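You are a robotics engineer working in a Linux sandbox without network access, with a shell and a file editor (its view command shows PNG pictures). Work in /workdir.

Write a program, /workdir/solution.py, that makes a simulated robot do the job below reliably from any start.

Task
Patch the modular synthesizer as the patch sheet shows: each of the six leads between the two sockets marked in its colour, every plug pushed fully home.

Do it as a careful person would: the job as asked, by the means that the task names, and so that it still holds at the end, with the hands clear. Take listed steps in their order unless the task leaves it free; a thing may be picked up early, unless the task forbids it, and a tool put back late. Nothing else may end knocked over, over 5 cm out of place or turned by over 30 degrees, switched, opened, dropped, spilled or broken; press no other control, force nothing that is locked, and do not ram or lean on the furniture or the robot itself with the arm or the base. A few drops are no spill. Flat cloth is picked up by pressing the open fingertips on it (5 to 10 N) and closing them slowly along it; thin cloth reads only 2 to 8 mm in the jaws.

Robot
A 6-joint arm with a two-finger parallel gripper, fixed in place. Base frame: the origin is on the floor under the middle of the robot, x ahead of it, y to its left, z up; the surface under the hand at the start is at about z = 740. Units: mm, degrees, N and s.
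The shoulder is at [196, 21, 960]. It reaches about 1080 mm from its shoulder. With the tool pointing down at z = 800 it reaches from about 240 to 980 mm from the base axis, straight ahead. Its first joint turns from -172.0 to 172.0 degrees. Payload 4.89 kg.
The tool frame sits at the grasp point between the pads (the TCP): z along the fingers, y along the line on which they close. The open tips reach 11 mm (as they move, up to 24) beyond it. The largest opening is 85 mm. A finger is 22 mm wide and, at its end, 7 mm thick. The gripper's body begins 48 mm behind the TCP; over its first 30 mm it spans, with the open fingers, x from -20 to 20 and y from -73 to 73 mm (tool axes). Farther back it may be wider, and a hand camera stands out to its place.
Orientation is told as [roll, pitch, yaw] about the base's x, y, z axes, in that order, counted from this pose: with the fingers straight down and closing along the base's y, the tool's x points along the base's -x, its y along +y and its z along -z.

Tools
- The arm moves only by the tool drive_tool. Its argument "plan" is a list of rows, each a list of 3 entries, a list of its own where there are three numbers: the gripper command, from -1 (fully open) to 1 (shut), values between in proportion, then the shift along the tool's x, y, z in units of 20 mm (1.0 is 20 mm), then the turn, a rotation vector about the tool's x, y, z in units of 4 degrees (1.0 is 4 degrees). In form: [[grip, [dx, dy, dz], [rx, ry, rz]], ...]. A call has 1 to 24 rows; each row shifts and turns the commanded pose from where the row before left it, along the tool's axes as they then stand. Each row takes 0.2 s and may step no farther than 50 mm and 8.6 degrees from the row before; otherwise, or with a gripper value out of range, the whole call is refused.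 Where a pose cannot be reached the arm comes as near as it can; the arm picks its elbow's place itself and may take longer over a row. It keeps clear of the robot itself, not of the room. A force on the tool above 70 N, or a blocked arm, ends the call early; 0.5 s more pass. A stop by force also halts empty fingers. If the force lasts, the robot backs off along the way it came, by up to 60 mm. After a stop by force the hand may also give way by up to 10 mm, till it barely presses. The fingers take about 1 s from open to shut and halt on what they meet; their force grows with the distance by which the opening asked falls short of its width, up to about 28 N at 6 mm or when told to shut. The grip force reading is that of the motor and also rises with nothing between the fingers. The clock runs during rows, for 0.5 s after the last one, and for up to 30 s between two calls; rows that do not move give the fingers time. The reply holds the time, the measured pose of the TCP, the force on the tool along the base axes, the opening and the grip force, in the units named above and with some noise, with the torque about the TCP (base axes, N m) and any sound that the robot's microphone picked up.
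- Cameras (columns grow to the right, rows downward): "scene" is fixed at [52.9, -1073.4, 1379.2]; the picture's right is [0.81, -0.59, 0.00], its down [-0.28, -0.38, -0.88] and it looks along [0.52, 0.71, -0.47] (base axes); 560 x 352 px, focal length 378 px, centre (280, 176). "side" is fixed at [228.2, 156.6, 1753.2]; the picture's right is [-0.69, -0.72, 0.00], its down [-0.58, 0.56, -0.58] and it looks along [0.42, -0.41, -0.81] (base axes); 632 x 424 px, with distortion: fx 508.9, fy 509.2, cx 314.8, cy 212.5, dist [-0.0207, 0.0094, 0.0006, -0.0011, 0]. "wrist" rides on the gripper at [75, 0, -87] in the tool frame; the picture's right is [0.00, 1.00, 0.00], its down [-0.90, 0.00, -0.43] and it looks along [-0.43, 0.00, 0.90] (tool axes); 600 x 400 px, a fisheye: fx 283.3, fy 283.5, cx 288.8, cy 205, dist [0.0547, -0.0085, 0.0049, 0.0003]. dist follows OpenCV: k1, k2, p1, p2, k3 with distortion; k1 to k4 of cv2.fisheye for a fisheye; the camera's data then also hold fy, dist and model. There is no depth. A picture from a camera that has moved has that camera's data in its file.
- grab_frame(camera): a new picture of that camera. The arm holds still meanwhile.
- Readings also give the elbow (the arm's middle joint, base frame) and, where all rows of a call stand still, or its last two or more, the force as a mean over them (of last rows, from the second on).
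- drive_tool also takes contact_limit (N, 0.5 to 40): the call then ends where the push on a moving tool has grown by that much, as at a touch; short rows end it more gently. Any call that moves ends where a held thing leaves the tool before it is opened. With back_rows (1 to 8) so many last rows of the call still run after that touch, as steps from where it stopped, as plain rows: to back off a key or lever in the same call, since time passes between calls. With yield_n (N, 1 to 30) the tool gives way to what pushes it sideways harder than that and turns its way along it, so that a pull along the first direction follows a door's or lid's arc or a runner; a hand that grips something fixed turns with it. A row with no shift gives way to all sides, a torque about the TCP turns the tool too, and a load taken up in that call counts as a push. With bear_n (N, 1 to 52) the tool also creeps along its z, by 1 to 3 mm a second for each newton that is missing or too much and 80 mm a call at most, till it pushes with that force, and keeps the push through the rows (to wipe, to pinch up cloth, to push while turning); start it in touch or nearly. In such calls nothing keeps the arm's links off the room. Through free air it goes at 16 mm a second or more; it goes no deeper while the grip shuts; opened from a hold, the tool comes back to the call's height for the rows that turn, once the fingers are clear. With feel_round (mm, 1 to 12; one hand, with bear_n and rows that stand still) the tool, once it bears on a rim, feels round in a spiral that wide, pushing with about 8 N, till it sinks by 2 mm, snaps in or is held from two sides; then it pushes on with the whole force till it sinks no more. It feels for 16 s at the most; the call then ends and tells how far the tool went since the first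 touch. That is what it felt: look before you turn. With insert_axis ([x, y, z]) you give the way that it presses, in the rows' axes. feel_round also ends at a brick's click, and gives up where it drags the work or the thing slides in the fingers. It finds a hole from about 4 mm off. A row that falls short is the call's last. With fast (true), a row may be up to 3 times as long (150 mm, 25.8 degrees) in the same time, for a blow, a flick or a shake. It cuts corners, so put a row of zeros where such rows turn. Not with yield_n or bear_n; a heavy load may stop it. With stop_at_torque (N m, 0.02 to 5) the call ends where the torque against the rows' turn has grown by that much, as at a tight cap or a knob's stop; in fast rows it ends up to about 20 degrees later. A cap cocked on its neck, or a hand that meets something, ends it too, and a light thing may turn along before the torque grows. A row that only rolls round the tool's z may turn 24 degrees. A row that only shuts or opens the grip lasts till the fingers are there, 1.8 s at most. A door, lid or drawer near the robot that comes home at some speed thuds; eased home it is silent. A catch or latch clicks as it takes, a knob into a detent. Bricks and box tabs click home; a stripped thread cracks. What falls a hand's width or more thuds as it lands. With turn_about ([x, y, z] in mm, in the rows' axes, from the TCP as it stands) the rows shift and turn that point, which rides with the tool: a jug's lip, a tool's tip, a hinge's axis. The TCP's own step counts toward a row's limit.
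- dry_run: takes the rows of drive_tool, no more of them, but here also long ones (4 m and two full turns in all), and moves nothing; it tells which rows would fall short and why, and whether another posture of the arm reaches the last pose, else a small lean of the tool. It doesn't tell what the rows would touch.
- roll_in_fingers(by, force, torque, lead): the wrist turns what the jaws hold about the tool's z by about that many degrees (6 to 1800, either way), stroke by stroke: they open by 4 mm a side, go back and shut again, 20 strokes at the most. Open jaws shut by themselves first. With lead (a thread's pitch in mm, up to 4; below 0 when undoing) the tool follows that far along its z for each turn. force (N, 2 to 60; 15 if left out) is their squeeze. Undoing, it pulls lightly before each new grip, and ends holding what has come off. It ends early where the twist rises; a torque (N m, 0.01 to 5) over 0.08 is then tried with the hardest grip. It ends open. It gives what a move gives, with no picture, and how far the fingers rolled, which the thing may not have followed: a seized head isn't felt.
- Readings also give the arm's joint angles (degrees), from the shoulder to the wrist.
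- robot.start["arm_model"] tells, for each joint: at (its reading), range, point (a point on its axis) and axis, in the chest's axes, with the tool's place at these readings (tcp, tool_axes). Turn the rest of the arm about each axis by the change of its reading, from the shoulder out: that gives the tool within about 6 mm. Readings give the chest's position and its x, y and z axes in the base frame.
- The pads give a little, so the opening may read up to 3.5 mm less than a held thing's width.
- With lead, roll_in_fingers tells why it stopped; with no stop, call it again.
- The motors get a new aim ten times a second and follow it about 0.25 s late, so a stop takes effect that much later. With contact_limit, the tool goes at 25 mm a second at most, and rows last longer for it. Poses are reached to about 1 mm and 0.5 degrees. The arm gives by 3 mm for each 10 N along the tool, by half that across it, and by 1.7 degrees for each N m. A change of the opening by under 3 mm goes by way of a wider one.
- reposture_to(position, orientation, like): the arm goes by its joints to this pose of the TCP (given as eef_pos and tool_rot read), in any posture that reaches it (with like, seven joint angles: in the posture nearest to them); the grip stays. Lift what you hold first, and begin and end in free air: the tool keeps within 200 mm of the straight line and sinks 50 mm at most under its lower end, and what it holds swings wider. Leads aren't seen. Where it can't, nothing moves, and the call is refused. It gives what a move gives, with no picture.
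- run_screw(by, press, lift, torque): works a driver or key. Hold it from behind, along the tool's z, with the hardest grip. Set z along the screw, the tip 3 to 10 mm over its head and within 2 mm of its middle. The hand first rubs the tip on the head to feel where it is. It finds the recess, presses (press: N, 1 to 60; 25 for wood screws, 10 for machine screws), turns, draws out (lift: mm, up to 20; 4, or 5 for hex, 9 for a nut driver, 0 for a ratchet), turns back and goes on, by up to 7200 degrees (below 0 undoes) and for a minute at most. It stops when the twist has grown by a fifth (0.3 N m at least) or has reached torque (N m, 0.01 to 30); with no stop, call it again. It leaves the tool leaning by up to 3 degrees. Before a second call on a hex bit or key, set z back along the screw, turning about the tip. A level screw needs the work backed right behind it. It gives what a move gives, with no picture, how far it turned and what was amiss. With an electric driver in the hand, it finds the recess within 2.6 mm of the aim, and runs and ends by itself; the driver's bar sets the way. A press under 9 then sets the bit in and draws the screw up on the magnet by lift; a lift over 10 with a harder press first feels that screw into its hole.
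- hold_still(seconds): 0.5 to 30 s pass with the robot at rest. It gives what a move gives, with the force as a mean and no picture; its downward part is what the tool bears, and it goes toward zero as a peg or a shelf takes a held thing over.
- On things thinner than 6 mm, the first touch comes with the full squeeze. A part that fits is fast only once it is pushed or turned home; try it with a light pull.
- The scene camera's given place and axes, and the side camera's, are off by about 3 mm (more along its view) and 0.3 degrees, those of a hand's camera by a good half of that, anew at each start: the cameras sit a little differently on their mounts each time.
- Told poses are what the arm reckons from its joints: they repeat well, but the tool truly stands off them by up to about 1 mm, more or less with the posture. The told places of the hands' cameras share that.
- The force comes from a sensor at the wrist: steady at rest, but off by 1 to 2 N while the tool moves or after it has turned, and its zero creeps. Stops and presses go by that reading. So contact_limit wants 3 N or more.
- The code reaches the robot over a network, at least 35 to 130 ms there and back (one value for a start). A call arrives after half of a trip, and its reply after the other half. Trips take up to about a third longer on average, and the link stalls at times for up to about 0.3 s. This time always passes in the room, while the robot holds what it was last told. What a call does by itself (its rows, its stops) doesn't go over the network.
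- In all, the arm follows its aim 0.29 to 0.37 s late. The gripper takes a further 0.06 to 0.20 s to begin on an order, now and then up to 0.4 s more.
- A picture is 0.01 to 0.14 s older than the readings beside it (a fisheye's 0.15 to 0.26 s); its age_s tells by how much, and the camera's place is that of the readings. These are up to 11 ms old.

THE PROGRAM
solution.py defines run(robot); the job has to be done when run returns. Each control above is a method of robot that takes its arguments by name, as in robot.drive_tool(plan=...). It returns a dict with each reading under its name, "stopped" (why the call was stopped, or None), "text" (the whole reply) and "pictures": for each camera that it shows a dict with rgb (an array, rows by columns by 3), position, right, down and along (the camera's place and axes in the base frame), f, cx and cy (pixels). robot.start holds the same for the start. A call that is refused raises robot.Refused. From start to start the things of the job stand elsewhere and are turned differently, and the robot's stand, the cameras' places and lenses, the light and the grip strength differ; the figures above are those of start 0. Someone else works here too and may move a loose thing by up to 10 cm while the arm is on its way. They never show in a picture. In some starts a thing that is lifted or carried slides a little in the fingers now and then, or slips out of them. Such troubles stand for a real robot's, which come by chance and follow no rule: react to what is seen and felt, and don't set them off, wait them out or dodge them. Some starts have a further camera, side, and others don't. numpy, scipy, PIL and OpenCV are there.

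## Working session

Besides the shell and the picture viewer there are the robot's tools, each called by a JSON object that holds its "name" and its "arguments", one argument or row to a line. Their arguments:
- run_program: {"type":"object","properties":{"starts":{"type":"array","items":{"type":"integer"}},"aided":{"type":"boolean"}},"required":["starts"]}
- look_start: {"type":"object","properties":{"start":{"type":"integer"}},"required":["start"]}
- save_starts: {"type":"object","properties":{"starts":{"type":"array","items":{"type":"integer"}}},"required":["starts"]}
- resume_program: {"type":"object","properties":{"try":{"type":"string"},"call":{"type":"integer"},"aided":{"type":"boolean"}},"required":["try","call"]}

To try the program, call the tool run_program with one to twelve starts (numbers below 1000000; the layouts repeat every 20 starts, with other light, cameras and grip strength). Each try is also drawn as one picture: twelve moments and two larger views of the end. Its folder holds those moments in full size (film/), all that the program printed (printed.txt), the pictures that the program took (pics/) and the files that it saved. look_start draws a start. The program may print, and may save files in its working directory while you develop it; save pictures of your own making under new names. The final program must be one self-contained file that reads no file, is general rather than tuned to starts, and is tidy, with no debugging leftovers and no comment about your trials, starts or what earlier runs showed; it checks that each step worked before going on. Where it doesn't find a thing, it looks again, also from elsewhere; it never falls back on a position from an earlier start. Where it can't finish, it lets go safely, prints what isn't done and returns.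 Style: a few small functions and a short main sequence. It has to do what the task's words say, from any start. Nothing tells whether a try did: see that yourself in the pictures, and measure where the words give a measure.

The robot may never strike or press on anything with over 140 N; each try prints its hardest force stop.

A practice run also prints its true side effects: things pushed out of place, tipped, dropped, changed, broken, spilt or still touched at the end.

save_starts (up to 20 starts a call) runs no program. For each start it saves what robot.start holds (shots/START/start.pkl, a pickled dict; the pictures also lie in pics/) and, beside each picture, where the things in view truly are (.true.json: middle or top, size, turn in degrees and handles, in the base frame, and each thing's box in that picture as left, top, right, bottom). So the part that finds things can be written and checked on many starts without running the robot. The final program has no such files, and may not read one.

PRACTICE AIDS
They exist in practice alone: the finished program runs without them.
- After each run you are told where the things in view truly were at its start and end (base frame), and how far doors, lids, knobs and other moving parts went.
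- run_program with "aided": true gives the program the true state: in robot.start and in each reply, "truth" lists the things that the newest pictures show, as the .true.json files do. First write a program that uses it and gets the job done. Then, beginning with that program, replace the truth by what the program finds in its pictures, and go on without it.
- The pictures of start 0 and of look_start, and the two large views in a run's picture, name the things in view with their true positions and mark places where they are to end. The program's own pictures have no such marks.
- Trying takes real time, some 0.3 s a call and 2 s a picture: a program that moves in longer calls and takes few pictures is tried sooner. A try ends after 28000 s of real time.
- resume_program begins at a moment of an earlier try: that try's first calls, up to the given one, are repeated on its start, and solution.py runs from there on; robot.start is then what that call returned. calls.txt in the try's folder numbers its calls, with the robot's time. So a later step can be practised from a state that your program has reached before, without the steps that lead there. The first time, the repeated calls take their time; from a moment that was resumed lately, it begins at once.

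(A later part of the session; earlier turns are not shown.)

View /workdir/tmp/a.png

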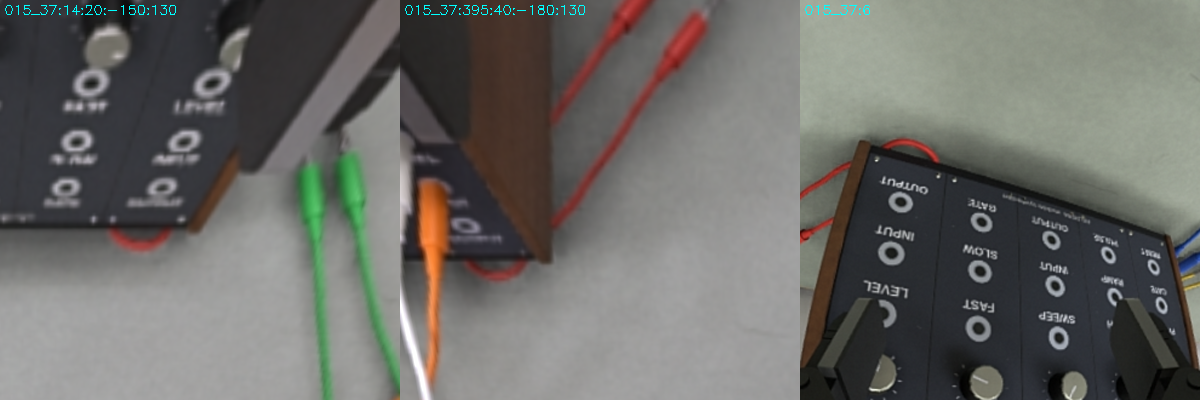

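```bash
cd /workdir && wc dev/core.py dev/dbg.py && sed -n 1,420p dev/core.py
```

```text
  874  4784 38915 dev/core.py
   60   427  3468 dev/dbg.py
  934  5211 42383 total
"""Patch the modular synthesizer as its patch sheet shows.

Work is planned in the bench frame: origin on the table under the middle of the
panel, x into the panel, y to the left, z up.  Units are mm, degrees and N.
"""
from collections import namedtuple
from itertools import combinations, permutations, product

import cv2
import numpy as np
from scipy.optimize import differential_evolution, least_squares, minimize
from scipy.spatial import ConvexHull
from scipy.spatial.transform import Rotation

SOCKETS = np.array([[0, 112 - 56 * col, 122 - 37 * row]
                    for row in range(3) for col in range(5)], float)
HUES = {"red": (2, 9), "orange": (26, 9), "yellow": (51, 9), "green": (130, 25), "blue": (224, 15)}


class Trouble(Exception):
    """A step did not work."""


# ---------------------------------------------------------------- geometry

def frame(position=(0, 0, 0), heading=0, pitch=0):
    """A pose whose x axis has this heading and rises by this pitch."""
    pose = np.eye(4)
    pose[:3, :3] = Rotation.from_euler("yz", [-pitch, heading], degrees=True).as_matrix()
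    pose[:3, 3] = position
    return pose


def hand(position, heading=0, tilt=0):
    """A tool pose with the fingers down, tilted forward along the heading."""
    return frame(position, heading, tilt) @ np.diag([-1.0, 1, -1, 1])


def screw(values):
    """The pose of a shift and a rotation vector."""
    pose = frame(values[:3])
    pose[:3, :3] = Rotation.from_rotvec(values[3:], degrees=True).as_matrix()
    return pose


def carry(pose, points):
    return np.asarray(points, float) @ pose[:3, :3].T + pose[:3, 3]


def shifted(pose, x=0, y=0, z=0):
    return frame((x, y, z)) @ pose


def lattice(origin, down, right, rows, cols):
    """Points origin + row * down + col * right."""
    return (np.asarray(origin, float) + np.multiply.outer(rows, down)[:, None]
            + np.multiply.outer(cols, right)[None])


def unit(vectors):
    return vectors / np.linalg.norm(vectors, axis=-1, keepdims=True)


def ramp(values, none, full):
    return np.clip((values - none) / (full - none), 0, 1)


def by_hue(hue, strength):
    """The share of this strength that falls to each lead's hue."""
    return {colour: strength * ramp(abs((hue - middle + 180) % 360 - 180), width + 7, width)
            for colour, (middle, width) in HUES.items()}


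class View:
    """A picture of the hand's fisheye camera, with the camera's pose."""

    def __init__(self, picture, cast):
        rgb, clipped = picture["rgb"] / cast, ramp(np.float32(picture["rgb"]), 242, 252)
        self.rgb = np.float32(rgb + clipped * (rgb.max(2, keepdims=True) - rgb))
        self.clipped, self.brightest = clipped.max(2), 255 / float(min(cast))
        self.focal = np.array([picture["f"], picture["fy"]])
        self.centre = np.array([picture["cx"], picture["cy"]])
        self.lens = np.r_[picture["dist"][::-1], 1]
        self.told = frame(picture["position"])
        self.told[:3, :3] = np.transpose([picture[k] for k in ("right", "down", "along")])
        self.pose = self.told

    def project(self, points):
        local = carry(np.linalg.inv(self.pose), points)
        radius = np.hypot(local[..., :1], local[..., 1:2]) + 1e-9
        angle = np.arctan2(radius, local[..., 2:])
        bent = angle * np.polyval(self.lens, angle ** 2)
        return self.centre + self.focal * local[..., :2] * bent / radius

    def sample(self, image, points):
        pixels = self.project(points).astype(np.float32)
        return cv2.remap(image, pixels, None, cv2.INTER_LINEAR)

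    def hsv(self):
        return cv2.split(cv2.cvtColor(cv2.GaussianBlur(self.rgb, (0, 0), 0.7), cv2.COLOR_RGB2HSV))

    def tints(self):
        """For each lead's colour, how strongly each pixel shows it."""
        hue, saturation, value = self.hsv()
        value /= np.median(value[:len(value) // 2])
        return {"white": value * (1 - saturation), **by_hue(hue, value * saturation)}

    def masks(self):
        """For each lead's colour, the pixels that show it on the table, with the glare on it."""
        def sharp(strength, weakest):
            return ramp(strength / cv2.dilate(strength, np.ones((5, 5))).clip(weakest), 0.3, 0.75)

        hue, saturation, value = self.hsv()
        level = np.median(value[:len(value) // 2])
        table = cv2.medianBlur(np.uint8(np.where(value > 0.55 * level, value, level).clip(1, 255)), 61)
        table = np.float32(table)
        bright = sharp(value / table - 1, (self.brightest / table - 1).clip(0.12, 0.3))
        vivid = np.maximum(saturation * value / (value + 15), self.clipped * ramp(saturation, 0.03, 0.17) / 2)
        masks = by_hue(hue, sharp(vivid, 0.45))
        lit = np.maximum(bright, self.clipped * ramp(value / table, 1.03, 1.08))
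        around = np.array([cv2.GaussianBlur(mask * lit, (0, 0), 3) for mask in masks.values()])
        glares = lit * ramp(saturation, 0.5, 0.35) * ramp(2 * around - around.sum(0), 0.05, 0.15)
        masks = {colour: np.maximum(masks[colour], glare) for colour, glare in zip(masks, glares)}
        return {"white": bright * ramp(saturation, 0.25, 0.15), **masks}


# --------------------------------------------------------------------- arm

class Arm:
    """Moves the tool and takes pictures, in the bench frame once that is known."""

    def __init__(self, robot):
        self.robot, self.reply = robot, robot.start
        self.bench, self.mount, self.cast = np.eye(4), np.eye(4), np.ones(3)
        self.goal, self.width, self.heard = self.pose, 85, ""
        self.first_survey = None   # the view against which the panel's place is checked
        self.berth = None          # where the thing in the hand can be put down

    @property
    def pose(self):
        pose = frame(self.reply["eef_pos"])
        pose[:3, :3] = Rotation.from_euler("xyz", self.reply["tool_rot"], degrees=True).as_matrix()
        return np.linalg.inv(self.bench) @ pose @ hand((0, 0, 0))

    def move(self, *poses, step=45, rest=0, batch=24, **options):
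        """Go through the poses in straight lines; tell whether the way was free."""
        rows, grip = [], 1 - self.width / 42.5
        for pose in poses:
            change = np.linalg.inv(self.goal) @ pose
            turn = Rotation.from_matrix(change[:3, :3]).as_rotvec(degrees=True)
            count = int(max(np.linalg.norm(change[:3, 3]) / step, np.linalg.norm(turn) / 8)) + 1
            for i in range(count):
                shift = Rotation.from_rotvec(-turn * i / count, degrees=True).apply(change[:3, 3])
                rows.append([grip, (shift / count / 20).tolist(), (turn / count / 4).tolist()])
            self.goal = pose
        rows += [[grip, [0, 0, 0], [0, 0, 0]]] * rest
        for first in range(0, len(rows), batch):
            self.reply = self.robot.drive_tool(plan=rows[first:first + batch], **options)
            self.heard += self.reply["text"].partition("heard")[2]
            if self.reply["stopped"] or "out of reach" in self.reply["text"]:
                self.goal = self.pose
                return False
        if rest > 1:
            self.goal = self.pose
        return True

    def go(self, *poses, **options):
        if not self.move(*poses, **options):
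            raise Trouble(f"the arm was stopped ({self.reply['stopped'] or 'out of reach'})")

    def ease(self, *poses):
        """Move, but stop at a light pull.  The calls are short, as the force drifts while the tool turns."""
        return self.move(*poses, batch=3, contact_limit=7)

    def grip(self, width):
        self.width = width
        self.move(rest=1)
        return self.reply["opening"]

    def look(self):
        view = View(self.robot.grab_frame(camera="wrist")["pictures"]["wrist"], self.cast)
        view.pose = np.linalg.inv(self.bench) @ view.told @ self.mount
        return view

    def set_bench(self, bench):
        self.goal = np.linalg.inv(bench) @ self.bench @ self.goal
        self.bench = bench


# ------------------------------------------------------------------- panel

def guess_panel(view, table):
    """The pose at which the grid of sockets best covers bright spots on dark ground."""
    grey = cv2.GaussianBlur(view.rgb.min(2), (0, 0), 1.3) / np.median(view.rgb)
    ground = cv2.morphologyEx(grey, cv2.MORPH_OPEN, np.ones((13, 13)))
    spots = np.minimum(grey - ground, 0.35) * (ground < 0.65)
    steps = np.arange(-1000, 1000, 3.0)
    eye = view.pose[:3, 3]
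    columns = sum(view.sample(spots, lattice((*eye[:2], table + z), (1, 0, 0), (0, 1, 0), steps, steps))
                  for z in SOCKETS[::5, 2])
    cells = np.argwhere(columns > 0.4 * columns.max())
    best = -np.inf, None
    for heading in range(0, 360, 2):
        ahead, left = frame(heading=heading)[:2, :2].T

        def at(y):
            index = np.rint(cells + left * y / 3).astype(int).clip(0, len(steps) - 1)
            return columns[index[:, 0], index[:, 1]]

        marks = np.array([at(y) - (at(y - 17) + at(y + 17)) / 2 for y in SOCKETS[:5, 1]])
        score = (marks.mean(0) + marks.min(0)) * (steps[cells] @ ahead > 0)
        if score.max() > best[0]:
            best = score.max(), frame((*eye[:2] + steps[cells[score.argmax()]], table), heading)
    return best[1]


def find_rings(view, reach):
    """The sockets whose rings show within reach of their places, and their pixels."""
    steps = np.arange(-10, 10.1, 0.5)
    radius = np.hypot(*np.meshgrid(steps, steps))
    blur = max(1.0, np.linalg.norm(view.pose[:3, 3]) / 200)
    ring = cv2.GaussianBlur(np.float32((radius > 3.7) & (radius < 8)), (0, 0), blur)
    steps = np.arange(-10 - reach, 10.1 + reach, 0.5)
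    sockets, places = [], []
    for socket in SOCKETS:
        patch = view.sample(view.rgb, lattice(socket, (0, 0, 1), (0, 1, 0), steps, steps))
        match = cv2.matchTemplate(patch.mean(2), ring, cv2.TM_CCOEFF_NORMED)
        _, score, _, (i, j) = cv2.minMaxLoc(match)
        if score > 0.85 and 0 < min(i, j) and max(i, j) < 4 * reach:
            y, z = [k + (a - c) / (a - 2 * b + c) / 2
                    for k, (a, b, c) in ((i, match[j, i - 1:i + 2]), (j, match[j - 1:j + 2, i]))]
            sockets.append(socket)
            places.append(socket + (0, y / 2 - reach, z / 2 - reach))
    return np.reshape(sockets, (-1, 3)), view.project(np.reshape(places, (-1, 3)))


def fit_bench(arm, sightings):
    """Fit the bench frame and the camera's seat on its mount to all rings seen."""
    def poses(x):
        return arm.bench @ frame(x[:3], x[3]), screw(x[4:])

    def misfit(x):
        bench, mount = poses(x)
        errors = [x[4:7] / 4, x[7:] * 2.5]
        for view, sockets, pixels in sightings:
            view.pose = np.linalg.inv(bench) @ view.told @ mount
            errors.append((view.project(sockets) - pixels).ravel())
        return np.concatenate(errors)

    bench, arm.mount = poses(least_squares(misfit, np.zeros(10), loss="soft_l1").x)
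    arm.set_bench(bench)


def look_round(arm):
    """Views over the table at several bearings from the robot, the nearest first."""
    def bearing():
        return np.degrees(np.arctan2(arm.goal[1, 3], arm.goal[0, 3]))

    for end in sorted(range(-60, 41, 20), key=lambda end: abs(end - bearing())):
        arc = [frame(heading=angle) @ hand((500, 0, 1130)) for angle in np.linspace(bearing(), end, 4)]
        arm.move(*arc, frame(heading=end) @ hand((500, 0, 1080), 0, 42), rest=3)
        yield arm.look()


def locate_panel(arm):
    """Find the panel, then measure it from several sides."""
    for view in look_round(arm):
        bench = guess_panel(view, 740)
        view.pose = np.linalg.inv(bench) @ view.told
        sightings = [(view, *find_rings(view, 10))]
        if len(sightings[0][1]) >= 9:
            break
    else:
        raise Trouble("the synthesizer's panel was not found")
    arm.set_bench(bench)
    fit_bench(arm, sightings)
    for pose in (hand((-90, 0, 260), 0, 8), hand((-80, -80, 150), 25, 35),
                 hand((-60, 0, 130), 0, 50), hand((-80, 80, 150), -25, 35)):
        arm.move(pose, rest=3)
        view = arm.look()
        sightings.append((view, *find_rings(view, 10)))
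        fit_bench(arm, sightings)
    view = sightings[1][0]
    table = lattice((-160, -150, 0), (5, 0, 0), (0, 5, 0), range(25), range(60))
    grey = np.median(view.sample(view.rgb, table), (0, 1))
    arm.cast = grey / grey.mean()


def panel_face(view, shift=(0, 0, 0), step=1.5, half_width=135):
    """The detail on the panel's face, if the panel has moved by this shift (x, y, turn)."""
    face = lattice((0, 0, 0), (0, 0, 1), (0, 1, 0), np.arange(25, 200, step), np.arange(-half_width, half_width, step))
    patch = view.sample(view.rgb, carry(frame((*shift[:2], 0), shift[2]), face))
    patch = cv2.GaussianBlur(np.log(patch.clip(10, 3 * np.median(patch) + 10)), (0, 0), 1)
    return patch - cv2.blur(patch, (9, 9))


def panel_shift(view, first):
    """How far the panel has moved over the table since the first view."""
    def unlikeness(shift):
        return -cv2.matchTemplate(panel_face(view, shift), fine, cv2.TM_CCOEFF_NORMED).item()

    def slide(x, turn):
        match = cv2.matchTemplate(panel_face(view, (x, 0, turn), 3, 255), coarse, cv2.TM_CCOEFF_NORMED)
        return match.max(), *carry(frame((x, 0, 0), turn), (0, 3 * match.argmax() - 120, 0))[:2], turn

    fine, coarse = panel_face(first), panel_face(first, step=3)
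    rough = max(slide(x, turn) for x in range(-108, 109, 6) for turn in range(-27, 28, 3))[1:]
    fits = [minimize(unlikeness, start, method="Nelder-Mead", tol=0.02,
                     options={"initial_simplex": start + 2 * np.eye(4, 3)}) for start in ((0, 0, 0), rough)]
    best = min(fits, key=lambda fit: fit.fun)
    DEBUG("shift", np.round(best.x, 1), round(float(-best.fun), 2))
    if best.fun > -0.25:
        raise Trouble("the panel is no longer in sight")
    return frame((*best.x[:2], 0), best.x[2])


# ------------------------------------------------------------------- sheet

MARKS = carry(frame((84.5, 0, 355.7), 0, -20), 1.056 * (SOCKETS - SOCKETS.mean(0)))


def read_marks(view):
    """The two sockets of each colour whose marks stand out on the sheet."""
    patch = {}
    for colour, tint in view.tints().items():
        discs = cv2.morphologyEx(tint, cv2.MORPH_OPEN, np.ones((7, 7)))
        scores = view.sample(cv2.dilate(discs, np.ones((5, 5))), MARKS[None])[0]
        first, second, third = np.argsort(-scores)[:3]
        if scores[third] < 0.75 * scores[second]:
            patch[colour] = {int(first), int(second)}
    return patch


def read_sheet(arm):
    for x, y in ((-110, 0), (-80, 30), (-80, -30)):
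        arm.move(hand((x, y, 470), 0, 50), rest=3)
        patch = read_marks(arm.look())
        if len(set().union(*patch.values())) == 12:
            return patch
    raise Trouble("the patch sheet could not be read")


def is_above(socket, other):
    return socket < other and socket % 5 == other % 5


def working_order(patch):
    """The colours in an order that fills each column from below, as the hand comes from above."""
    def awkwardness(order):
        sockets = [socket for colour in order for socket in patch[colour]]
        covered = sum(is_above(*pair) for pair in combinations(sockets, 2))
        return covered, [SOCKETS[list(patch[colour]), 2].sum() for colour in order]

    return min(permutations(sorted(patch)), key=awkwardness)


# ------------------------------------------------------------------- table

SYNTHESIZER = np.array([[(0, -152, 0), (200, 152, 204)], [(-48, -122, 40), (0, 122, 168)],
                        [(28, -210, 200), (190, 210, 350)], [(80, -210, 350), (190, 210, 495)]])
OPEN_GRIPPER = np.array([[(-20, 38, -60), (14, 75, 13)], [(-20, -75, -60), (14, -38, 13)],
                         [(-20, -75, -70), (22, 75, -42)]])
CORNER = -410 - 600j
TABLE = lattice((CORNER.real, CORNER.imag, 5), (1, 0, 0), (0, 1, 0), range(760), range(1200))


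def open_sight(view, tool):
    """The pixels in which neither the synthesizer nor the gripper hides the table."""
    seen = np.ones(view.rgb.shape[:2], np.float32)
    grid = np.array(list(product(np.linspace(0, 1, 7), repeat=3)))
    for pose, boxes in ((np.eye(4), SYNTHESIZER), (tool, OPEN_GRIPPER)):
        for low, high in boxes:
            points = carry(pose, low + grid * (high - low))
            points = points[(points - view.pose[:3, 3]) @ view.pose[:3, 2] > 0]
            if len(points):
                cv2.fillConvexPoly(seen, cv2.convexHull(np.int32(view.project(points).round())), 0)
    return seen


class Chart:
    """The table as one view shows it, in cells of 1 mm.  A place on it is x + iy."""

    def __init__(self, view, tool):
        tints, seen = view.masks(), open_sight(view, tool)
        layers = view.sample(np.dstack(list(tints.values())) * seen[..., None], TABLE)
        self.things = layers.sum(2).clip(0, 1)
        bulky = cv2.morphologyEx(np.uint8(self.things > 0.4), cv2.MORPH_OPEN, np.ones((15, 15)))
        _, labels, stats, _ = cv2.connectedComponentsWithStats(bulky)
        free = np.uint8(abs(TABLE[..., 1]) < 490)
        for label in 1 + np.flatnonzero(stats[1:, cv2.CC_STAT_AREA] > 3000):
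            cv2.fillConvexPoly(free, cv2.convexHull(cv2.findNonZero(np.uint8(labels == label))), 0)
        self.room = cv2.distanceTransform(free, cv2.DIST_L2, 5).clip(0, 1000)
        x, y, z = (view.pose[:3, 3] - TABLE).T
        self.near = free * (np.hypot(x, 1.6 * y) < 1.45 * z).T
        self.hidden = 1 - view.sample(seen, TABLE)
        self.leads = dict(zip(tints, cv2.split(layers)))

    @staticmethod
    def at(layer, places):
        cells = np.rint(places - CORNER)
        return layer[cells.real.astype(int).clip(0, layer.shape[0] - 1),
                     cells.imag.astype(int).clip(0, layer.shape[1] - 1)]

    def probe(self, layer, places, ways, ahead, aside):
        """The layer's mean at these distances ahead of the places and to both sides of them."""
        offsets = np.add.outer(ahead, np.outer(aside, (1j, -1j))).ravel()
        return sum(self.at(layer, places + ways * offset) for offset in offsets) / len(offsets)

    def find(self, colour, pattern, least, spacing):
        """Poses on the table at which the colour shows this pattern, the best first."""
        sure, maybe = self.leads[colour], self.leads[colour] + self.hidden
        places = CORNER + np.argwhere((sure * self.near)[::2, ::2] > 0.4) @ (2, 2j)
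        headings = np.arange(-180, 180, 4)
        ways = np.exp(1j * np.radians(headings))
        scores = sum(weight * self.probe(sure if weight > 0 else maybe, places[:, None], ways, ahead, aside)
                     for weight, ahead, aside in pattern)
        found = []
        while scores.max(initial=0) > least:
            i, j = np.unravel_index(scores.argmax(), scores.shape)
            found.append(frame((places[i].real, places[i].imag, 0), headings[j]))
```

```bash
cd /workdir && sed -n 420,874p dev/core.py
```

```text
            found.append(frame((places[i].real, places[i].imag, 0), headings[j]))
            self.scores = getattr(self, "scores", []) + [scores[i, j]]  # DEBUG
            scores[abs(places - places[i]) < spacing] = 0
        return found

    def crowding(self, colour, pose, radius, opening):
        """A cost for what lies on a lead of this radius, under the fingers beside it, and round about."""
        place, way, edge = complex(*pose[:2, 3]), complex(*pose[:2, 0]), radius + 3.5
        over = self.probe(self.things - self.leads[colour], place, way, range(-20, 9, 2), (0, 3))
        beside = self.probe(self.things, place, way, range(-14, 9, 3), np.linspace(edge, opening / 2 + 6, 5))
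        about = self.probe(self.things, place, way, range(-48, 49, 4), (edge + 1, edge + 4))
        return 200 * max(over, 0) + 60 * beside + 15 * about


# Patterns are (weight, distances ahead, distances aside), from a barrel's middle or a cable.
PLUG_PATTERN = [(0.6, range(-14, 15, 4), [4.5]), (0.3, range(-12, 13, 6), [0]), (0.1, range(-50, -19, 6), [1]),
                (-0.6, (21, 25, 31, 39), (2, 4.5, 7, 11)), (-0.2, (50, 56), (0, 3, 7)),
                (-0.2, range(-12, 13, 8), [10]), (-0.2, range(-36, -23, 4), [6.5])]
CABLE_PATTERN = [(1, range(-9, 10, 3), [0]), (-1, (-8, 0, 8), [6])]


def rim(x, radius):
    angles = np.linspace(0, 2 * np.pi, 16, endpoint=False)
    return np.c_[np.full(16, x), radius * np.cos(angles), radius * np.sin(angles)]


# A plug's frame sits where the pin leaves the barrel, with x along the pin.
BARREL, SLEEVE = np.r_[rim(0, 6.5), rim(-32, 6.5)], np.r_[rim(-18, 6.1), rim(-46, 3.1)]
GRASP = hand((-29.8, 0, 19.6), 0, 35)


def fit_plug(view, colour, guess, spread):
    """The plug's pose within spread of the guess whose outline shows best, and the contrast there."""
    def pose(x):
        return guess @ frame((-16, 0, 0)) @ screw(x * spread) @ frame((16, 0, 0))

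    def outside(x, pixels):
        hulls = [ConvexHull(view.project(carry(pose(x), part))).equations for part in (BARREL, SLEEVE)]
        return np.min([(np.float32(hull) @ pixels).max(0) for hull in hulls], 0)

    def contrast(x):
        distance = outside(x, pixels)
        edge = distance * np.exp(-np.minimum(distance ** 2, 50) / 3)
        inner, outer = (-edge).clip(1e-9), edge.clip(1e-9)
        return values @ (inner / inner.sum() - outer / outer.sum())

    tint = view.tints()[colour]
    rows, cols = np.indices(tint.shape).reshape(2, -1)
    pixels = np.float32([cols, rows, np.ones_like(rows)])
    near = outside(np.zeros(6), pixels) < 22
    pixels, values = pixels[:, near], tint.ravel()[near]
    values = values / max(np.percentile(values, 90), 0.5)
    best = differential_evolution(lambda x: 0.05 * x @ x - contrast(x), [(-1, 1)] * 6, x0=np.zeros(6),
                                  popsize=6, maxiter=40, tol=0.001, polish=False, seed=0).x
    return pose(best), contrast(best)


# --------------------------------------------------------------- clearance

def chain(start, end, radius, count):
    """Spheres (x, y, z, radius) in a row."""
    centres = np.linspace(start, end, count, axis=-2)
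    return np.concatenate([centres, np.full_like(centres[..., :1], radius)], -1)


FINGER = np.concatenate([chain((x, *start), (x, *end), 8, 4) for x in (-5, 5) for start, end in
                         (((15, 16), (22, -8)), ((39, -14), (59, -54)), ((59, -54), (32, -68)))])
HAND = np.concatenate([FINGER, FINGER * (1, -1, 1, 1), chain((0, 0, -85), (0, 0, -262), 42, 7),
                       chain((80, -8, -97), (80, 8, -97), 22, 2), [(-35, 0, -100, 24)]])


def arm_spheres(arm, poses):
    """Spheres that cover the hand, wrist and forearm at these tool poses, and which are in reach."""
    joints = np.array(arm.robot.start["arm_model"]["point"]) + arm.robot.start["chest position"]
    shoulder = carry(np.linalg.inv(arm.bench), joints[0])
    along = poses[:, :3, 2]
    wrist = poses[:, :3, 3] - 242 * along
    x, y, _ = (wrist - shoulder).T
    swing = np.arctan2(y, x) - np.arcsin(134 / np.maximum(np.hypot(x, y), 134))
    left = np.stack([-np.sin(swing), np.cos(swing), 0 * swing], 1)
    out = unit(np.cross(along, left))
    knee = wrist - 100 * out
    end = knee - 127 * left
    span = np.linalg.norm(end - shoulder, axis=1, keepdims=True)
    back = unit(shoulder - end)
    bend = np.arccos(np.clip((392 ** 2 + span ** 2 - 425 ** 2) / (2 * 392 * span), -1, 1))
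    elbow = end + 392 * (back * np.cos(bend) + np.cross(left, back) * np.sin(bend))
    gripper = np.tile(HAND, (len(poses), 1, 1))
    gripper[..., :3] = np.einsum("nij,sj->nsi", poses[:, :3, :3], HAND[:, :3]) + poses[:, None, :3, 3]
    spheres = np.concatenate([gripper, chain(wrist, knee - 15 * out, 44, 5),
                              chain(knee, end - 35 * left, 50, 6), chain(end, elbow, 76, 10)], 1)
    unwound = ((poses[:, :3, 0] * out).sum(1) < 0.95) & (poses[:, 1, 1] > -0.87)
    turn = np.degrees(swing + np.arctan2(arm.bench[1, 0], arm.bench[0, 0]))
    off_mast = (abs(turn + 22) < 45) | (np.cross(elbow - shoulder, left)[:, 2] > 1.64 * abs(turn) - 210)
    return spheres, (np.hypot(x, y) > 260) & (span[:, 0] < 805) & unwound & off_mast


def clearance(arm, chart, poses):
    """The arm's least distance from the synthesizer and bulky things; none if out of reach."""
    spheres, reachable = arm_spheres(arm, np.array(poses))
    centres, radii = spheres[..., :3], spheres[..., 3]
    gaps = [np.linalg.norm(centres - centres.clip(low, high), axis=-1) for low, high in SYNTHESIZER]
    gaps.append(np.hypot(chart.at(chart.room, centres @ (1, 1j, 0)), (centres[..., 2] - 120).clip(0)))
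    return (np.min(gaps, 0) - radii).min() if reachable.all() else -np.inf


# -------------------------------------------------------------- picking up

Hold = namedtuple("Hold", "cost grasp opening plug for_plugging")


class Lead:
    """What is known of one lead."""

    def __init__(self, colour, sockets):
        self.colour, self.sockets, self.plugged = colour, sockets, set()
        self.side = 1        # it is laid out to the left (1) or to the right (-1)
        self.landings = []   # headings along which it has been laid out
        self.misses = []     # places at which it could not be taken

    def next_socket(self, side):
        return max(self.sockets - self.plugged, key=lambda socket: (side * SOCKETS[socket, 1], socket))


def aloof(pose):
    """The nearest pose in the free space before the panel."""
    return shifted(pose, min(0, -120 - pose[0, 3]), 0, max(0, 190 - pose[2, 3]))


def travel(arm, pose, **options):
    """Go to a pose; if it is far, facing ahead through the free space before the panel."""
    way = [aloof(arm.goal), aloof(pose)]
    if pose[:3, 1] @ arm.goal[:3, 1] < -0.5 or pose[1, 1] + arm.goal[1, 1] < 0 > pose[0, 1] * arm.goal[0, 1]:
        way.insert(1, hand((way[0] + way[1])[:3, 3] / 2, 0, 20))
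    elif np.linalg.norm(pose[:2, 3] - arm.goal[:2, 3]) < 80:
        way = []
    arm.go(*way, pose, **options)


def survey(arm):
    """Follow the panel if it has moved, and chart the table before it."""
    arm.width = 85
    for _ in range(4):
        travel(arm, hand((-160, 0, 320)), rest=3)
        view = arm.look()
        arm.first_survey = arm.first_survey or view
        shift = panel_shift(view, arm.first_survey)
        if abs(carry(shift, SOCKETS) - SOCKETS).max() < 1.2:
            return Chart(view, arm.pose)
        arm.set_bench(arm.bench @ shift)
    raise Trouble("the panel does not keep its place")


def hover(grasp):
    """The pose from which the hand comes down to a grasp: above it and away from the sheet."""
    x, y = grasp[:2, 3]
    return shifted(grasp, 0, np.sign(y) * np.clip(290 - abs(y), 0, 50) * ramp(x, -60, 0), 135)


def is_over(arm, grasp):
    change = np.linalg.inv(arm.goal) @ hover(grasp)
    return np.linalg.norm(change[:3, 3]) < 25 and np.trace(change) > 3.85


def plugging_holds(chart, colour, middle):
    """Holds on a plug with which it can be plugged in."""
    for skew in (0, 10, -10, 20, -20):
        turned, opening = middle @ frame((0, 0, 6.5), skew), 18 + abs(skew) / 2
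        cost = chart.crowding(colour, turned, 6.5, opening) + abs(skew) / 10 + abs(middle[1, 3]) / 100
        yield Hold(cost, turned @ frame((16, 0, 0)) @ GRASP, opening, middle @ frame((16, 0, 6.5)), True)


def lifting_holds(chart, colour, spot, to_plug):
    """Holds on a plug, or on cable this far from one, by which the lead can be laid elsewhere."""
    radius, plug = (2, None) if to_plug else (6.5, spot @ frame((16, 0, 6.5)))
    for heading, skew in product((0, 180), (0, 22, -22, 45, -45)):
        turned, opening = spot @ frame(heading=heading + skew), 18 + abs(skew) * (0.35 if to_plug else 0.7)
        cost = 20 + chart.crowding(colour, turned, radius, opening) + abs(skew) / 15 + to_plug / 30
        for tilt in (0, 15, 30, 45):
            grasp = turned @ hand((-11 + tilt / 4, 0, 0), 0, tilt) @ frame((-11, 0, -24))
            yield Hold(cost + tilt / 40 - turned[0, 0] / 2, grasp, opening, plug, False)


def holds(chart, lead):
    """All holds on a lead; it is only laid elsewhere while both plugs are loose."""
    plugs = chart.find(lead.colour, PLUG_PATTERN, 0.73, 15)[:2 - len(lead.plugged)]
    for middle in plugs:
        yield from plugging_holds(chart, lead.colour, middle)
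    for spot in [] if lead.plugged else plugs + chart.find(lead.colour, CABLE_PATTERN, 0.5, 12):
        to_plug = min((np.linalg.norm((spot - middle)[:3, 3]) for middle in plugs), default=200)
        if not 0 < to_plug < 45:
            yield from lifting_holds(chart, lead.colour, spot, to_plug)


def choose_hold(arm, chart, lead, loyalty):
    """The best hold that the arm gets at, favouring those right under the hand."""
    def misses(hold):
        return sum(np.linalg.norm(hold.grasp[:2, 3] - place) < 18 for place in lead.misses)

    def accessible(grasp):
        return clearance(arm, chart, [grasp, *np.linspace(shifted(grasp, z=20), hover(grasp), 4)]) > 6

    options = [hold for hold in holds(chart, lead) if hold.cost < 50 and misses(hold) < 2]
    options.sort(key=lambda hold: hold.cost + 8 * misses(hold) - loyalty * is_over(arm, hold.grasp))
    return next((hold for hold in options if accessible(hold.grasp)), None)


def aim(arm, lead):
    """Hover over the best hold in sight, and return it as seen from there."""
    wanted = None
    for loyalty in (3, 3, 6, 12, 24):
        view = arm.look()
        chart = Chart(view, arm.pose)
        hold = choose_hold(arm, chart, lead, loyalty)
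        DEBUG("aim", arm, lead.colour, chart, hold)
        if hold is None:
            break
        wanted = hold
        if not is_over(arm, hold.grasp):
            travel(arm, hover(hold.grasp), rest=2)
        elif hold.plug is None:
            return hold
        else:
            plug, contrast = fit_plug(view, lead.colour, hold.plug @ frame((-3, 0, 0)), (12, 4, 0, 0, 0, 8))
            if contrast > 0.26:
                return hold._replace(grasp=plug @ np.linalg.inv(hold.plug) @ hold.grasp)
            DEBUG("faint", round(contrast, 2))
            lead.misses.append(hold.grasp[:2, 3])
    if wanted:
        lead.misses.append(wanted.grasp[:2, 3])


def search(arm, lead, chart):
    """Look over the table for a hold on a lead, first on the side where the chart shows it."""
    side = 1 if (chart.leads[lead.colour] * chart.near * TABLE[..., 1]).sum() > 0 else -1
    for x, y, z in ((-120, 270, 320), (-160, 0, 320), (-120, -270, 320), (-20, 330, 280), (-20, -330, 280)):
        pose = hand((x, y * side, z))
        if clearance(arm, chart, [pose]) > 0:
            travel(arm, pose, rest=2)
            if hold := aim(arm, lead):
                return hold


def take(arm, lead, hold):
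    """Come down to the table, shut the fingers on the lead and raise it."""
    arm.width = hold.opening
    arm.go(shifted(hold.grasp, z=20), step=25)
    arm.move(shifted(hold.grasp, z=-0.5), step=4, contact_limit=8)
    arm.berth = hold.grasp
    lead.misses.append(hold.grasp[:2, 3])
    thickness, short = arm.grip(0), (arm.pose - hold.grasp)[2, 3]
    DEBUG("took", thickness, short.round(1), arm.reply["wrist_force"][2])
    if not (1 < thickness < 9 if hold.plug is None else 11.5 < thickness < 13.8 and short < 4.8):
        raise Trouble("the fingers missed the lead")
    draw(arm, shifted(hold.grasp, z=20), hover(hold.grasp))


def draw(arm, *poses):
    """Carry a lead so gently that the arm stops if it is caught somewhere."""
    if not arm.ease(*poses):
        raise Trouble("the lead was caught or slipped away")


def free_hand(arm):
    """Put down what the hand holds, and open it."""
    if arm.width > 0:
        return
    place = arm.berth
    if arm.reply["opening"] > 2 and np.linalg.norm((arm.goal - place)[:3, 3]) > 25:
        way = [hover(place)] if arm.goal[2, 3] > hover(place)[2, 3] else []
        arm.ease(*way, shifted(place, z=20), shifted(place, z=3))
    arm.grip(max(22, arm.reply["opening"] + 6))
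    if arm.goal[2, 3] < 130:
        arm.move(shifted(arm.goal, z=20), hover(arm.goal), step=25)


# ------------------------------------------------------------- plugging in

def before(socket, side):
    """The pose before the panel from which a plug goes to its socket."""
    return frame((-56, np.clip(SOCKETS[socket, 1] + 28 * side, -84, 84), 168)) @ GRASP


def spare_place(side):
    return hand((-230, -40 * side, 28), -80 * side, 35)


def choose_landing(arm, lead, chart):
    """The heading along which a lead's hanging end finds most room, and the pose in which it touches down."""
    litter = chart.things + chart.hidden - chart.leads[lead.colour]
    options = []
    for side, angle in product((1, -1), range(70, 151, 10)):
        y = before(lead.next_socket(side), side)[1, 3]
        line = frame((-150, y, 0), side * angle)
        touch = hand(carry(line, (280, 0, 390)) + (60, 0, 0), 0, 20)
        cost = 100 * chart.probe(litter, complex(-150, y), complex(*line[:2, 0]), range(110, 250, 4), range(2, 50, 4))
        cost += abs(angle - 110) / 20 - side * y / 60 + sum(4 * ramp(abs(side * angle - old), 40, 0) for old in lead.landings)
        blocked = clearance(arm, chart, [touch, shifted(touch, z=110), line @ frame((180, 0, 6.5)) @ GRASP]) < 15
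        options.append((blocked, cost, side * angle, touch))
    return min(options)[2:]


def lay_out(arm, lead, chart):
    """Lift a loose lead till it hangs clear of the others, and set its far plug down on free table."""
    heading, touch = choose_landing(arm, lead, chart)
    DEBUG("landing", heading)
    y = arm.goal[1, 3]
    draw(arm, hand((-130, y, 300), 0, 20), hand((-130, np.clip(y, -250, 250), 500), 0, 20))
    lead.side, lead.misses = np.sign(heading), []
    lead.landings.append(heading)
    arm.berth = spare_place(lead.side)
    arm.go(hand((-130, touch[1, 3], 500), 0, 20), shifted(touch, z=110), step=25, rest=8)
    arm.go(touch, step=15)


def line_up(arm, lead, socket):
    """See how the plug sits in the fingers; return the tool's pose with the plug home."""
    arm.go(before(socket, lead.side), step=15, rest=2)
    plug, contrast = fit_plug(arm.look(), lead.colour, arm.pose @ np.linalg.inv(GRASP), (0, 3, 8, 0, 20, 2))
    DEBUG("held", arm, lead.colour, plug, contrast)
    if contrast < 0.24 or abs(plug[2, 0]) > 0.2 or not 11.5 < arm.reply["opening"] < 13.8:
        raise Trouble("the plug sits badly in the fingers")
    return frame(SOCKETS[socket]) @ np.linalg.inv(plug) @ arm.pose


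def push_home(arm, home):
    """Push the held plug on till it snaps, and let go of it; tell whether it snapped."""
    arm.heard = ""
    for beyond in (5, 7, 9, 11):
        free = arm.move(shifted(home, beyond), step=4, contact_limit=25)
        DEBUG("push", arm, home)
        if "snap" in arm.heard or not free:
            break
    arm.move(arm.pose)
    arm.grip(26)
    return "snap" in arm.heard


def insert(arm, lead, socket):
    """Put the held plug into the socket; where it does not snap home, take it farther back and push again."""
    for lift in (0, 0, 1.5, -1.5):
        home = shifted(line_up(arm, lead, socket), z=lift)
        arm.go(shifted(home, -56, 0, 168 - SOCKETS[socket, 2]), shifted(home, -42), step=25)
        if arm.move(shifted(home, -22), step=1.7, contact_limit=7):
            break
        arm.go(shifted(home, -56), step=15)
    else:
        raise Trouble("the pin did not find its socket")
    snapped = push_home(arm, home)
    if not snapped:
        arm.go(shifted(arm.goal, -7), step=4)
        arm.grip(0)
        snapped = push_home(arm, home)
    if snapped:
        lead.plugged.add(socket)
    arm.go(arm.goal @ frame((0, 0, -60)), step=20)
    if not snapped:
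        unplug(arm, lead, socket)
        raise Trouble("the plug did not snap home")


def unplug(arm, lead, socket):
    grasp = frame(SOCKETS[socket]) @ GRASP
    arm.width = 26
    travel(arm, grasp @ frame((0, 0, -100)))
    arm.go(grasp @ frame((0, 0, -25)), step=25)
    arm.move(grasp, contact_limit=8)
    arm.grip(0)
    arm.berth = spare_place(lead.side)
    lead.plugged.discard(socket)
    arm.go(shifted(grasp, -45), step=5)
    arm.go(shifted(grasp, -60), shifted(grasp, -60, 0, 168 - SOCKETS[socket, 2]), step=25)


def advance(arm, lead):
    """Take the next step with a lead: plug in one end, or lay it where that can be done."""
    chart = survey(arm)
    hold = search(arm, lead, chart)
    if hold:
        take(arm, lead, hold)
    elif lead.plugged:
        unplug(arm, lead, *lead.plugged)
    else:
        raise Trouble("no hold on the lead was found")
    if lead.plugged:
        draw(arm, aloof(arm.goal), before(lead.next_socket(lead.side), lead.side))
    else:
        lay_out(arm, lead, chart)
    if hold is None or hold.for_plugging:
        insert(arm, lead, lead.next_socket(lead.side))


def patch_lead(arm, lead):
    for _ in range(10):
        if lead.plugged == lead.sockets:
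            return
        try:
            advance(arm, lead)
        except Trouble as trouble:
            print(f"{lead.colour} lead: {trouble}")
        free_hand(arm)


# ---------------------------------------------------------------- checking

def inspect(arm, leads):
    """Look along the panel; return the sockets at whose face no view shows the right plug."""
    faulty = set().union(*(lead.sockets for lead in leads))
    survey(arm)
    for y in (84, 0, -84):
        travel(arm, hand((-50, y, 210), 0, 10), rest=2)
        view = arm.look()
        tints = view.tints()
        for lead in leads:
            shown = view.sample(cv2.erode(tints[lead.colour], np.ones((5, 5))), SOCKETS[None] - (3, 0, 0))[0]
            faulty -= {socket for socket in lead.plugged if shown[socket] > np.median(shown) + 0.2}
        DEBUG("unseen", faulty)
    return faulty


def clear_sockets(arm, leads, faulty):
    """Take out the plugs in and above the faulty sockets, so that these can be patched anew."""
    for lead in reversed(leads):
        for socket in sorted(lead.plugged):
            if any(socket == other or is_above(socket, other) for other in faulty):
                unplug(arm, lead, socket)
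                free_hand(arm)


def patch_all(arm, leads):
    faulty = set()
    for _ in range(3):
        clear_sockets(arm, leads, faulty)
        for lead in leads:
            patch_lead(arm, lead)
        faulty = inspect(arm, leads)
        if not faulty:
            return
    raise Trouble("some plugs are not home")


def run(robot):
    arm, leads = Arm(robot), []
    try:
        locate_panel(arm)
        patch = read_sheet(arm)
        leads = [Lead(colour, patch[colour]) for colour in working_order(patch)]
        patch_all(arm, leads)
        print("All six leads are patched.")
    except (Trouble, robot.Refused) as trouble:
        left = [lead.colour for lead in leads if lead.plugged != lead.sockets] if leads else "all"
        print(f"Not done: {trouble}. Leads left to patch: {left}")
        free_hand(arm)
    if leads:
        arm.move(hand((-200, arm.goal[1, 3], 300)))
```

```bash
cd /workdir && cat dev/dbg.py dev/lg.sh dev/ed.py; cat dev/core.py dev/dbg.py > solution.py; ls runs | tail -30
```

```text
# ======== debug tail
import pickle, time
def _h(P): return round(float(np.degrees(np.arctan2(P[1,0],P[0,0]))))
def _p(P): return f'({P[0,3]:.0f},{P[1,3]:.0f},{_h(P)}°)'
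_LOG = open('log.txt','w')
def LOG(*a): builtins.print(f'[{SPY.n} {SPY.last["t"]:.0f}s]', *a, file=_LOG, flush=True)
class Spy:
    def __init__(s, robot):
        s.r = robot; s.start = robot.start; s.Refused = robot.Refused; s.n = 0; s.arm = None; s.last = robot.start; s.frame = {}
    def drive_tool(s, **k):
        s.n += 1; s.last = r = s.r.drive_tool(**k)
        extra = [l for l in r['text'].split('\n') if l.split(':')[0] not in r or l.startswith(('heard', 'out of'))]
        if r['stopped'] or extra and extra != ['heard: snap']: LOG('   ', [e.replace(', approached as far as the arm can','')[:140] for e in extra], r['stopped'], r['wrist_force'], carry(np.linalg.inv(s.arm.bench), r["eef_pos"]).round().tolist())
        return r
    def grab_frame(s, **k):
        s.n += 1; r = s.r.grab_frame(**k); s.frame = r
        p = {a: b for a, b in r['pictures'][k['camera']].items()}
        pickle.dump(dict(pic=p, truth=r.get('truth'), bench=s.arm.bench, mount=s.arm.mount, cast=s.arm.cast, reply={a: b for a, b in s.last.items() if a not in ('pictures', 'truth')}), open(f'v{s.n:03d}.pkl', 'wb'))
        return r
    def __getattr__(s, name):
        f = getattr(s.r, name)
        def g(**k):
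            s.n += 1; return f(**k)
        return g
def _true(arm, colour, near):
    T = [carry(np.linalg.inv(arm.bench), t['centre']) for t in SPY.frame.get('truth') or [] if t['name'] == colour + ' plug']
    return min(T, key=lambda t: np.linalg.norm(t - near)) if T else None
def DEBUG(what, *a):
    if SPY.n > 900: raise Trouble('debug: too long')
    if what == 'aim':
        arm, colour, chart, best = a
        chart.scores = []; F = chart.find(colour, PLUG_PATTERN, 0.7, 15)[:3]
        LOG('aim', colour, f'from ({arm.goal[0,3]:.0f},{arm.goal[1,3]:.0f},{arm.goal[2,3]:.0f})', ' '.join(f'{_p(P)}{s:.2f}' for P, s in zip(F, chart.scores)), '->', best and _p(best[1] @ hand((0,0,0))) + (' CABLE' if best.plug is None else '' if best.for_plugging else ' TURN') + f' c{best.cost:.0f}')
    elif what == 'held':
        arm, colour, plug, contrast = a
        E = GRASP @ np.linalg.inv(arm.pose) @ plug; c = carry(plug, (-8, 0, 0)); t = _true(arm, colour, c)
        LOG('held', colour, 'tip', (carry(E, (30, 0, 0)) - (30, 0, 0)).round(1).tolist(), f'pitch {np.degrees(E[2,0]):.1f} contrast {contrast:.2f} open', arm.reply['opening'], '' if t is None else (t - c).round(1).tolist())
    elif what == 'push':
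        arm, home = a
        LOG('  push', (arm.pose - home)[:3, 3].round(1).tolist(), (arm.bench[:3,:3].T @ arm.reply['wrist_force']).round().tolist(), arm.heard.strip()[:30])
    else: LOG(what, *a)
_Arm, _run = Arm, run
class Arm(_Arm):
    def __init__(s, robot):
        robot.arm = s; _Arm.__init__(s, robot)
def run(robot):
    global SPY
    SPY = Spy(robot)
    try: _run(SPY)
    except Trouble as t: print('TROUBLE', t)
    T = [carry(np.linalg.inv(SPY.arm.bench), t['centre']) for t in SPY.frame.get('truth') or [] if t['name'].endswith(' plug')]
    LOG('END', [round(float(t[0]), 1) for t in T], 'cpu', round(time.process_time()))
import builtins
_N = [0]
def print(*a):
    LOG('PRINT', *a); _N[0] += 1
    if ' lead: ' not in a[0]: builtins.print(*a, f'({_N[0] - 1} troubles)')
    elif _N[0] > 9 or SPY.n > 900: raise Trouble('debug: too many troubles')
#!/bin/bash
# lg.sh run from to
awk -F'[[ ]' -v a=${2:-0} -v b=${3:-9999} '$2>=a && $2<=b' /workdir/runs/$1/log.txt | sed -e 's/; the commanded pose[^[)]*//' -e 's/the force on the tool changed by as much as was asked/TOUCH/' -e 's/stopped in //' -e 's/\/0.0,0.0//g' -e 's/°//g' -e 's/, /,/g' -e 's/ [0-9]*s\]/]/' | cut -c1-150
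class Ed:
    def __init__(s,f='/workdir/dev/core.py'): s.f=f; s.s=open(f).read()
    def rep(s,a,b):
        assert s.s.count(a)==1,(s.s.count(a),a); s.s=s.s.replace(a,b); return s
    def between(s,a,b,new):
        i=s.s.index(a); j=s.s.index(b,i) if b else len(s.s); s.s=s.s[:i]+new+s.s[j:]; return s
    def save(s): open(s.f,'w').write(s.s)
012_start8
013_start1
013_start13
013_start8
014_start1
015_start20
015_start22
015_start24
015_start25
015_start30
015_start31
015_start35
015_start37
015_start38
016_start20
016_start23
016_start27
016_start29
016_start31
016_start32
016_start34
016_start36
016_start39
021_start214
022_start203
022_start211
022_start226
022_start229
022_start251
022_start34
```

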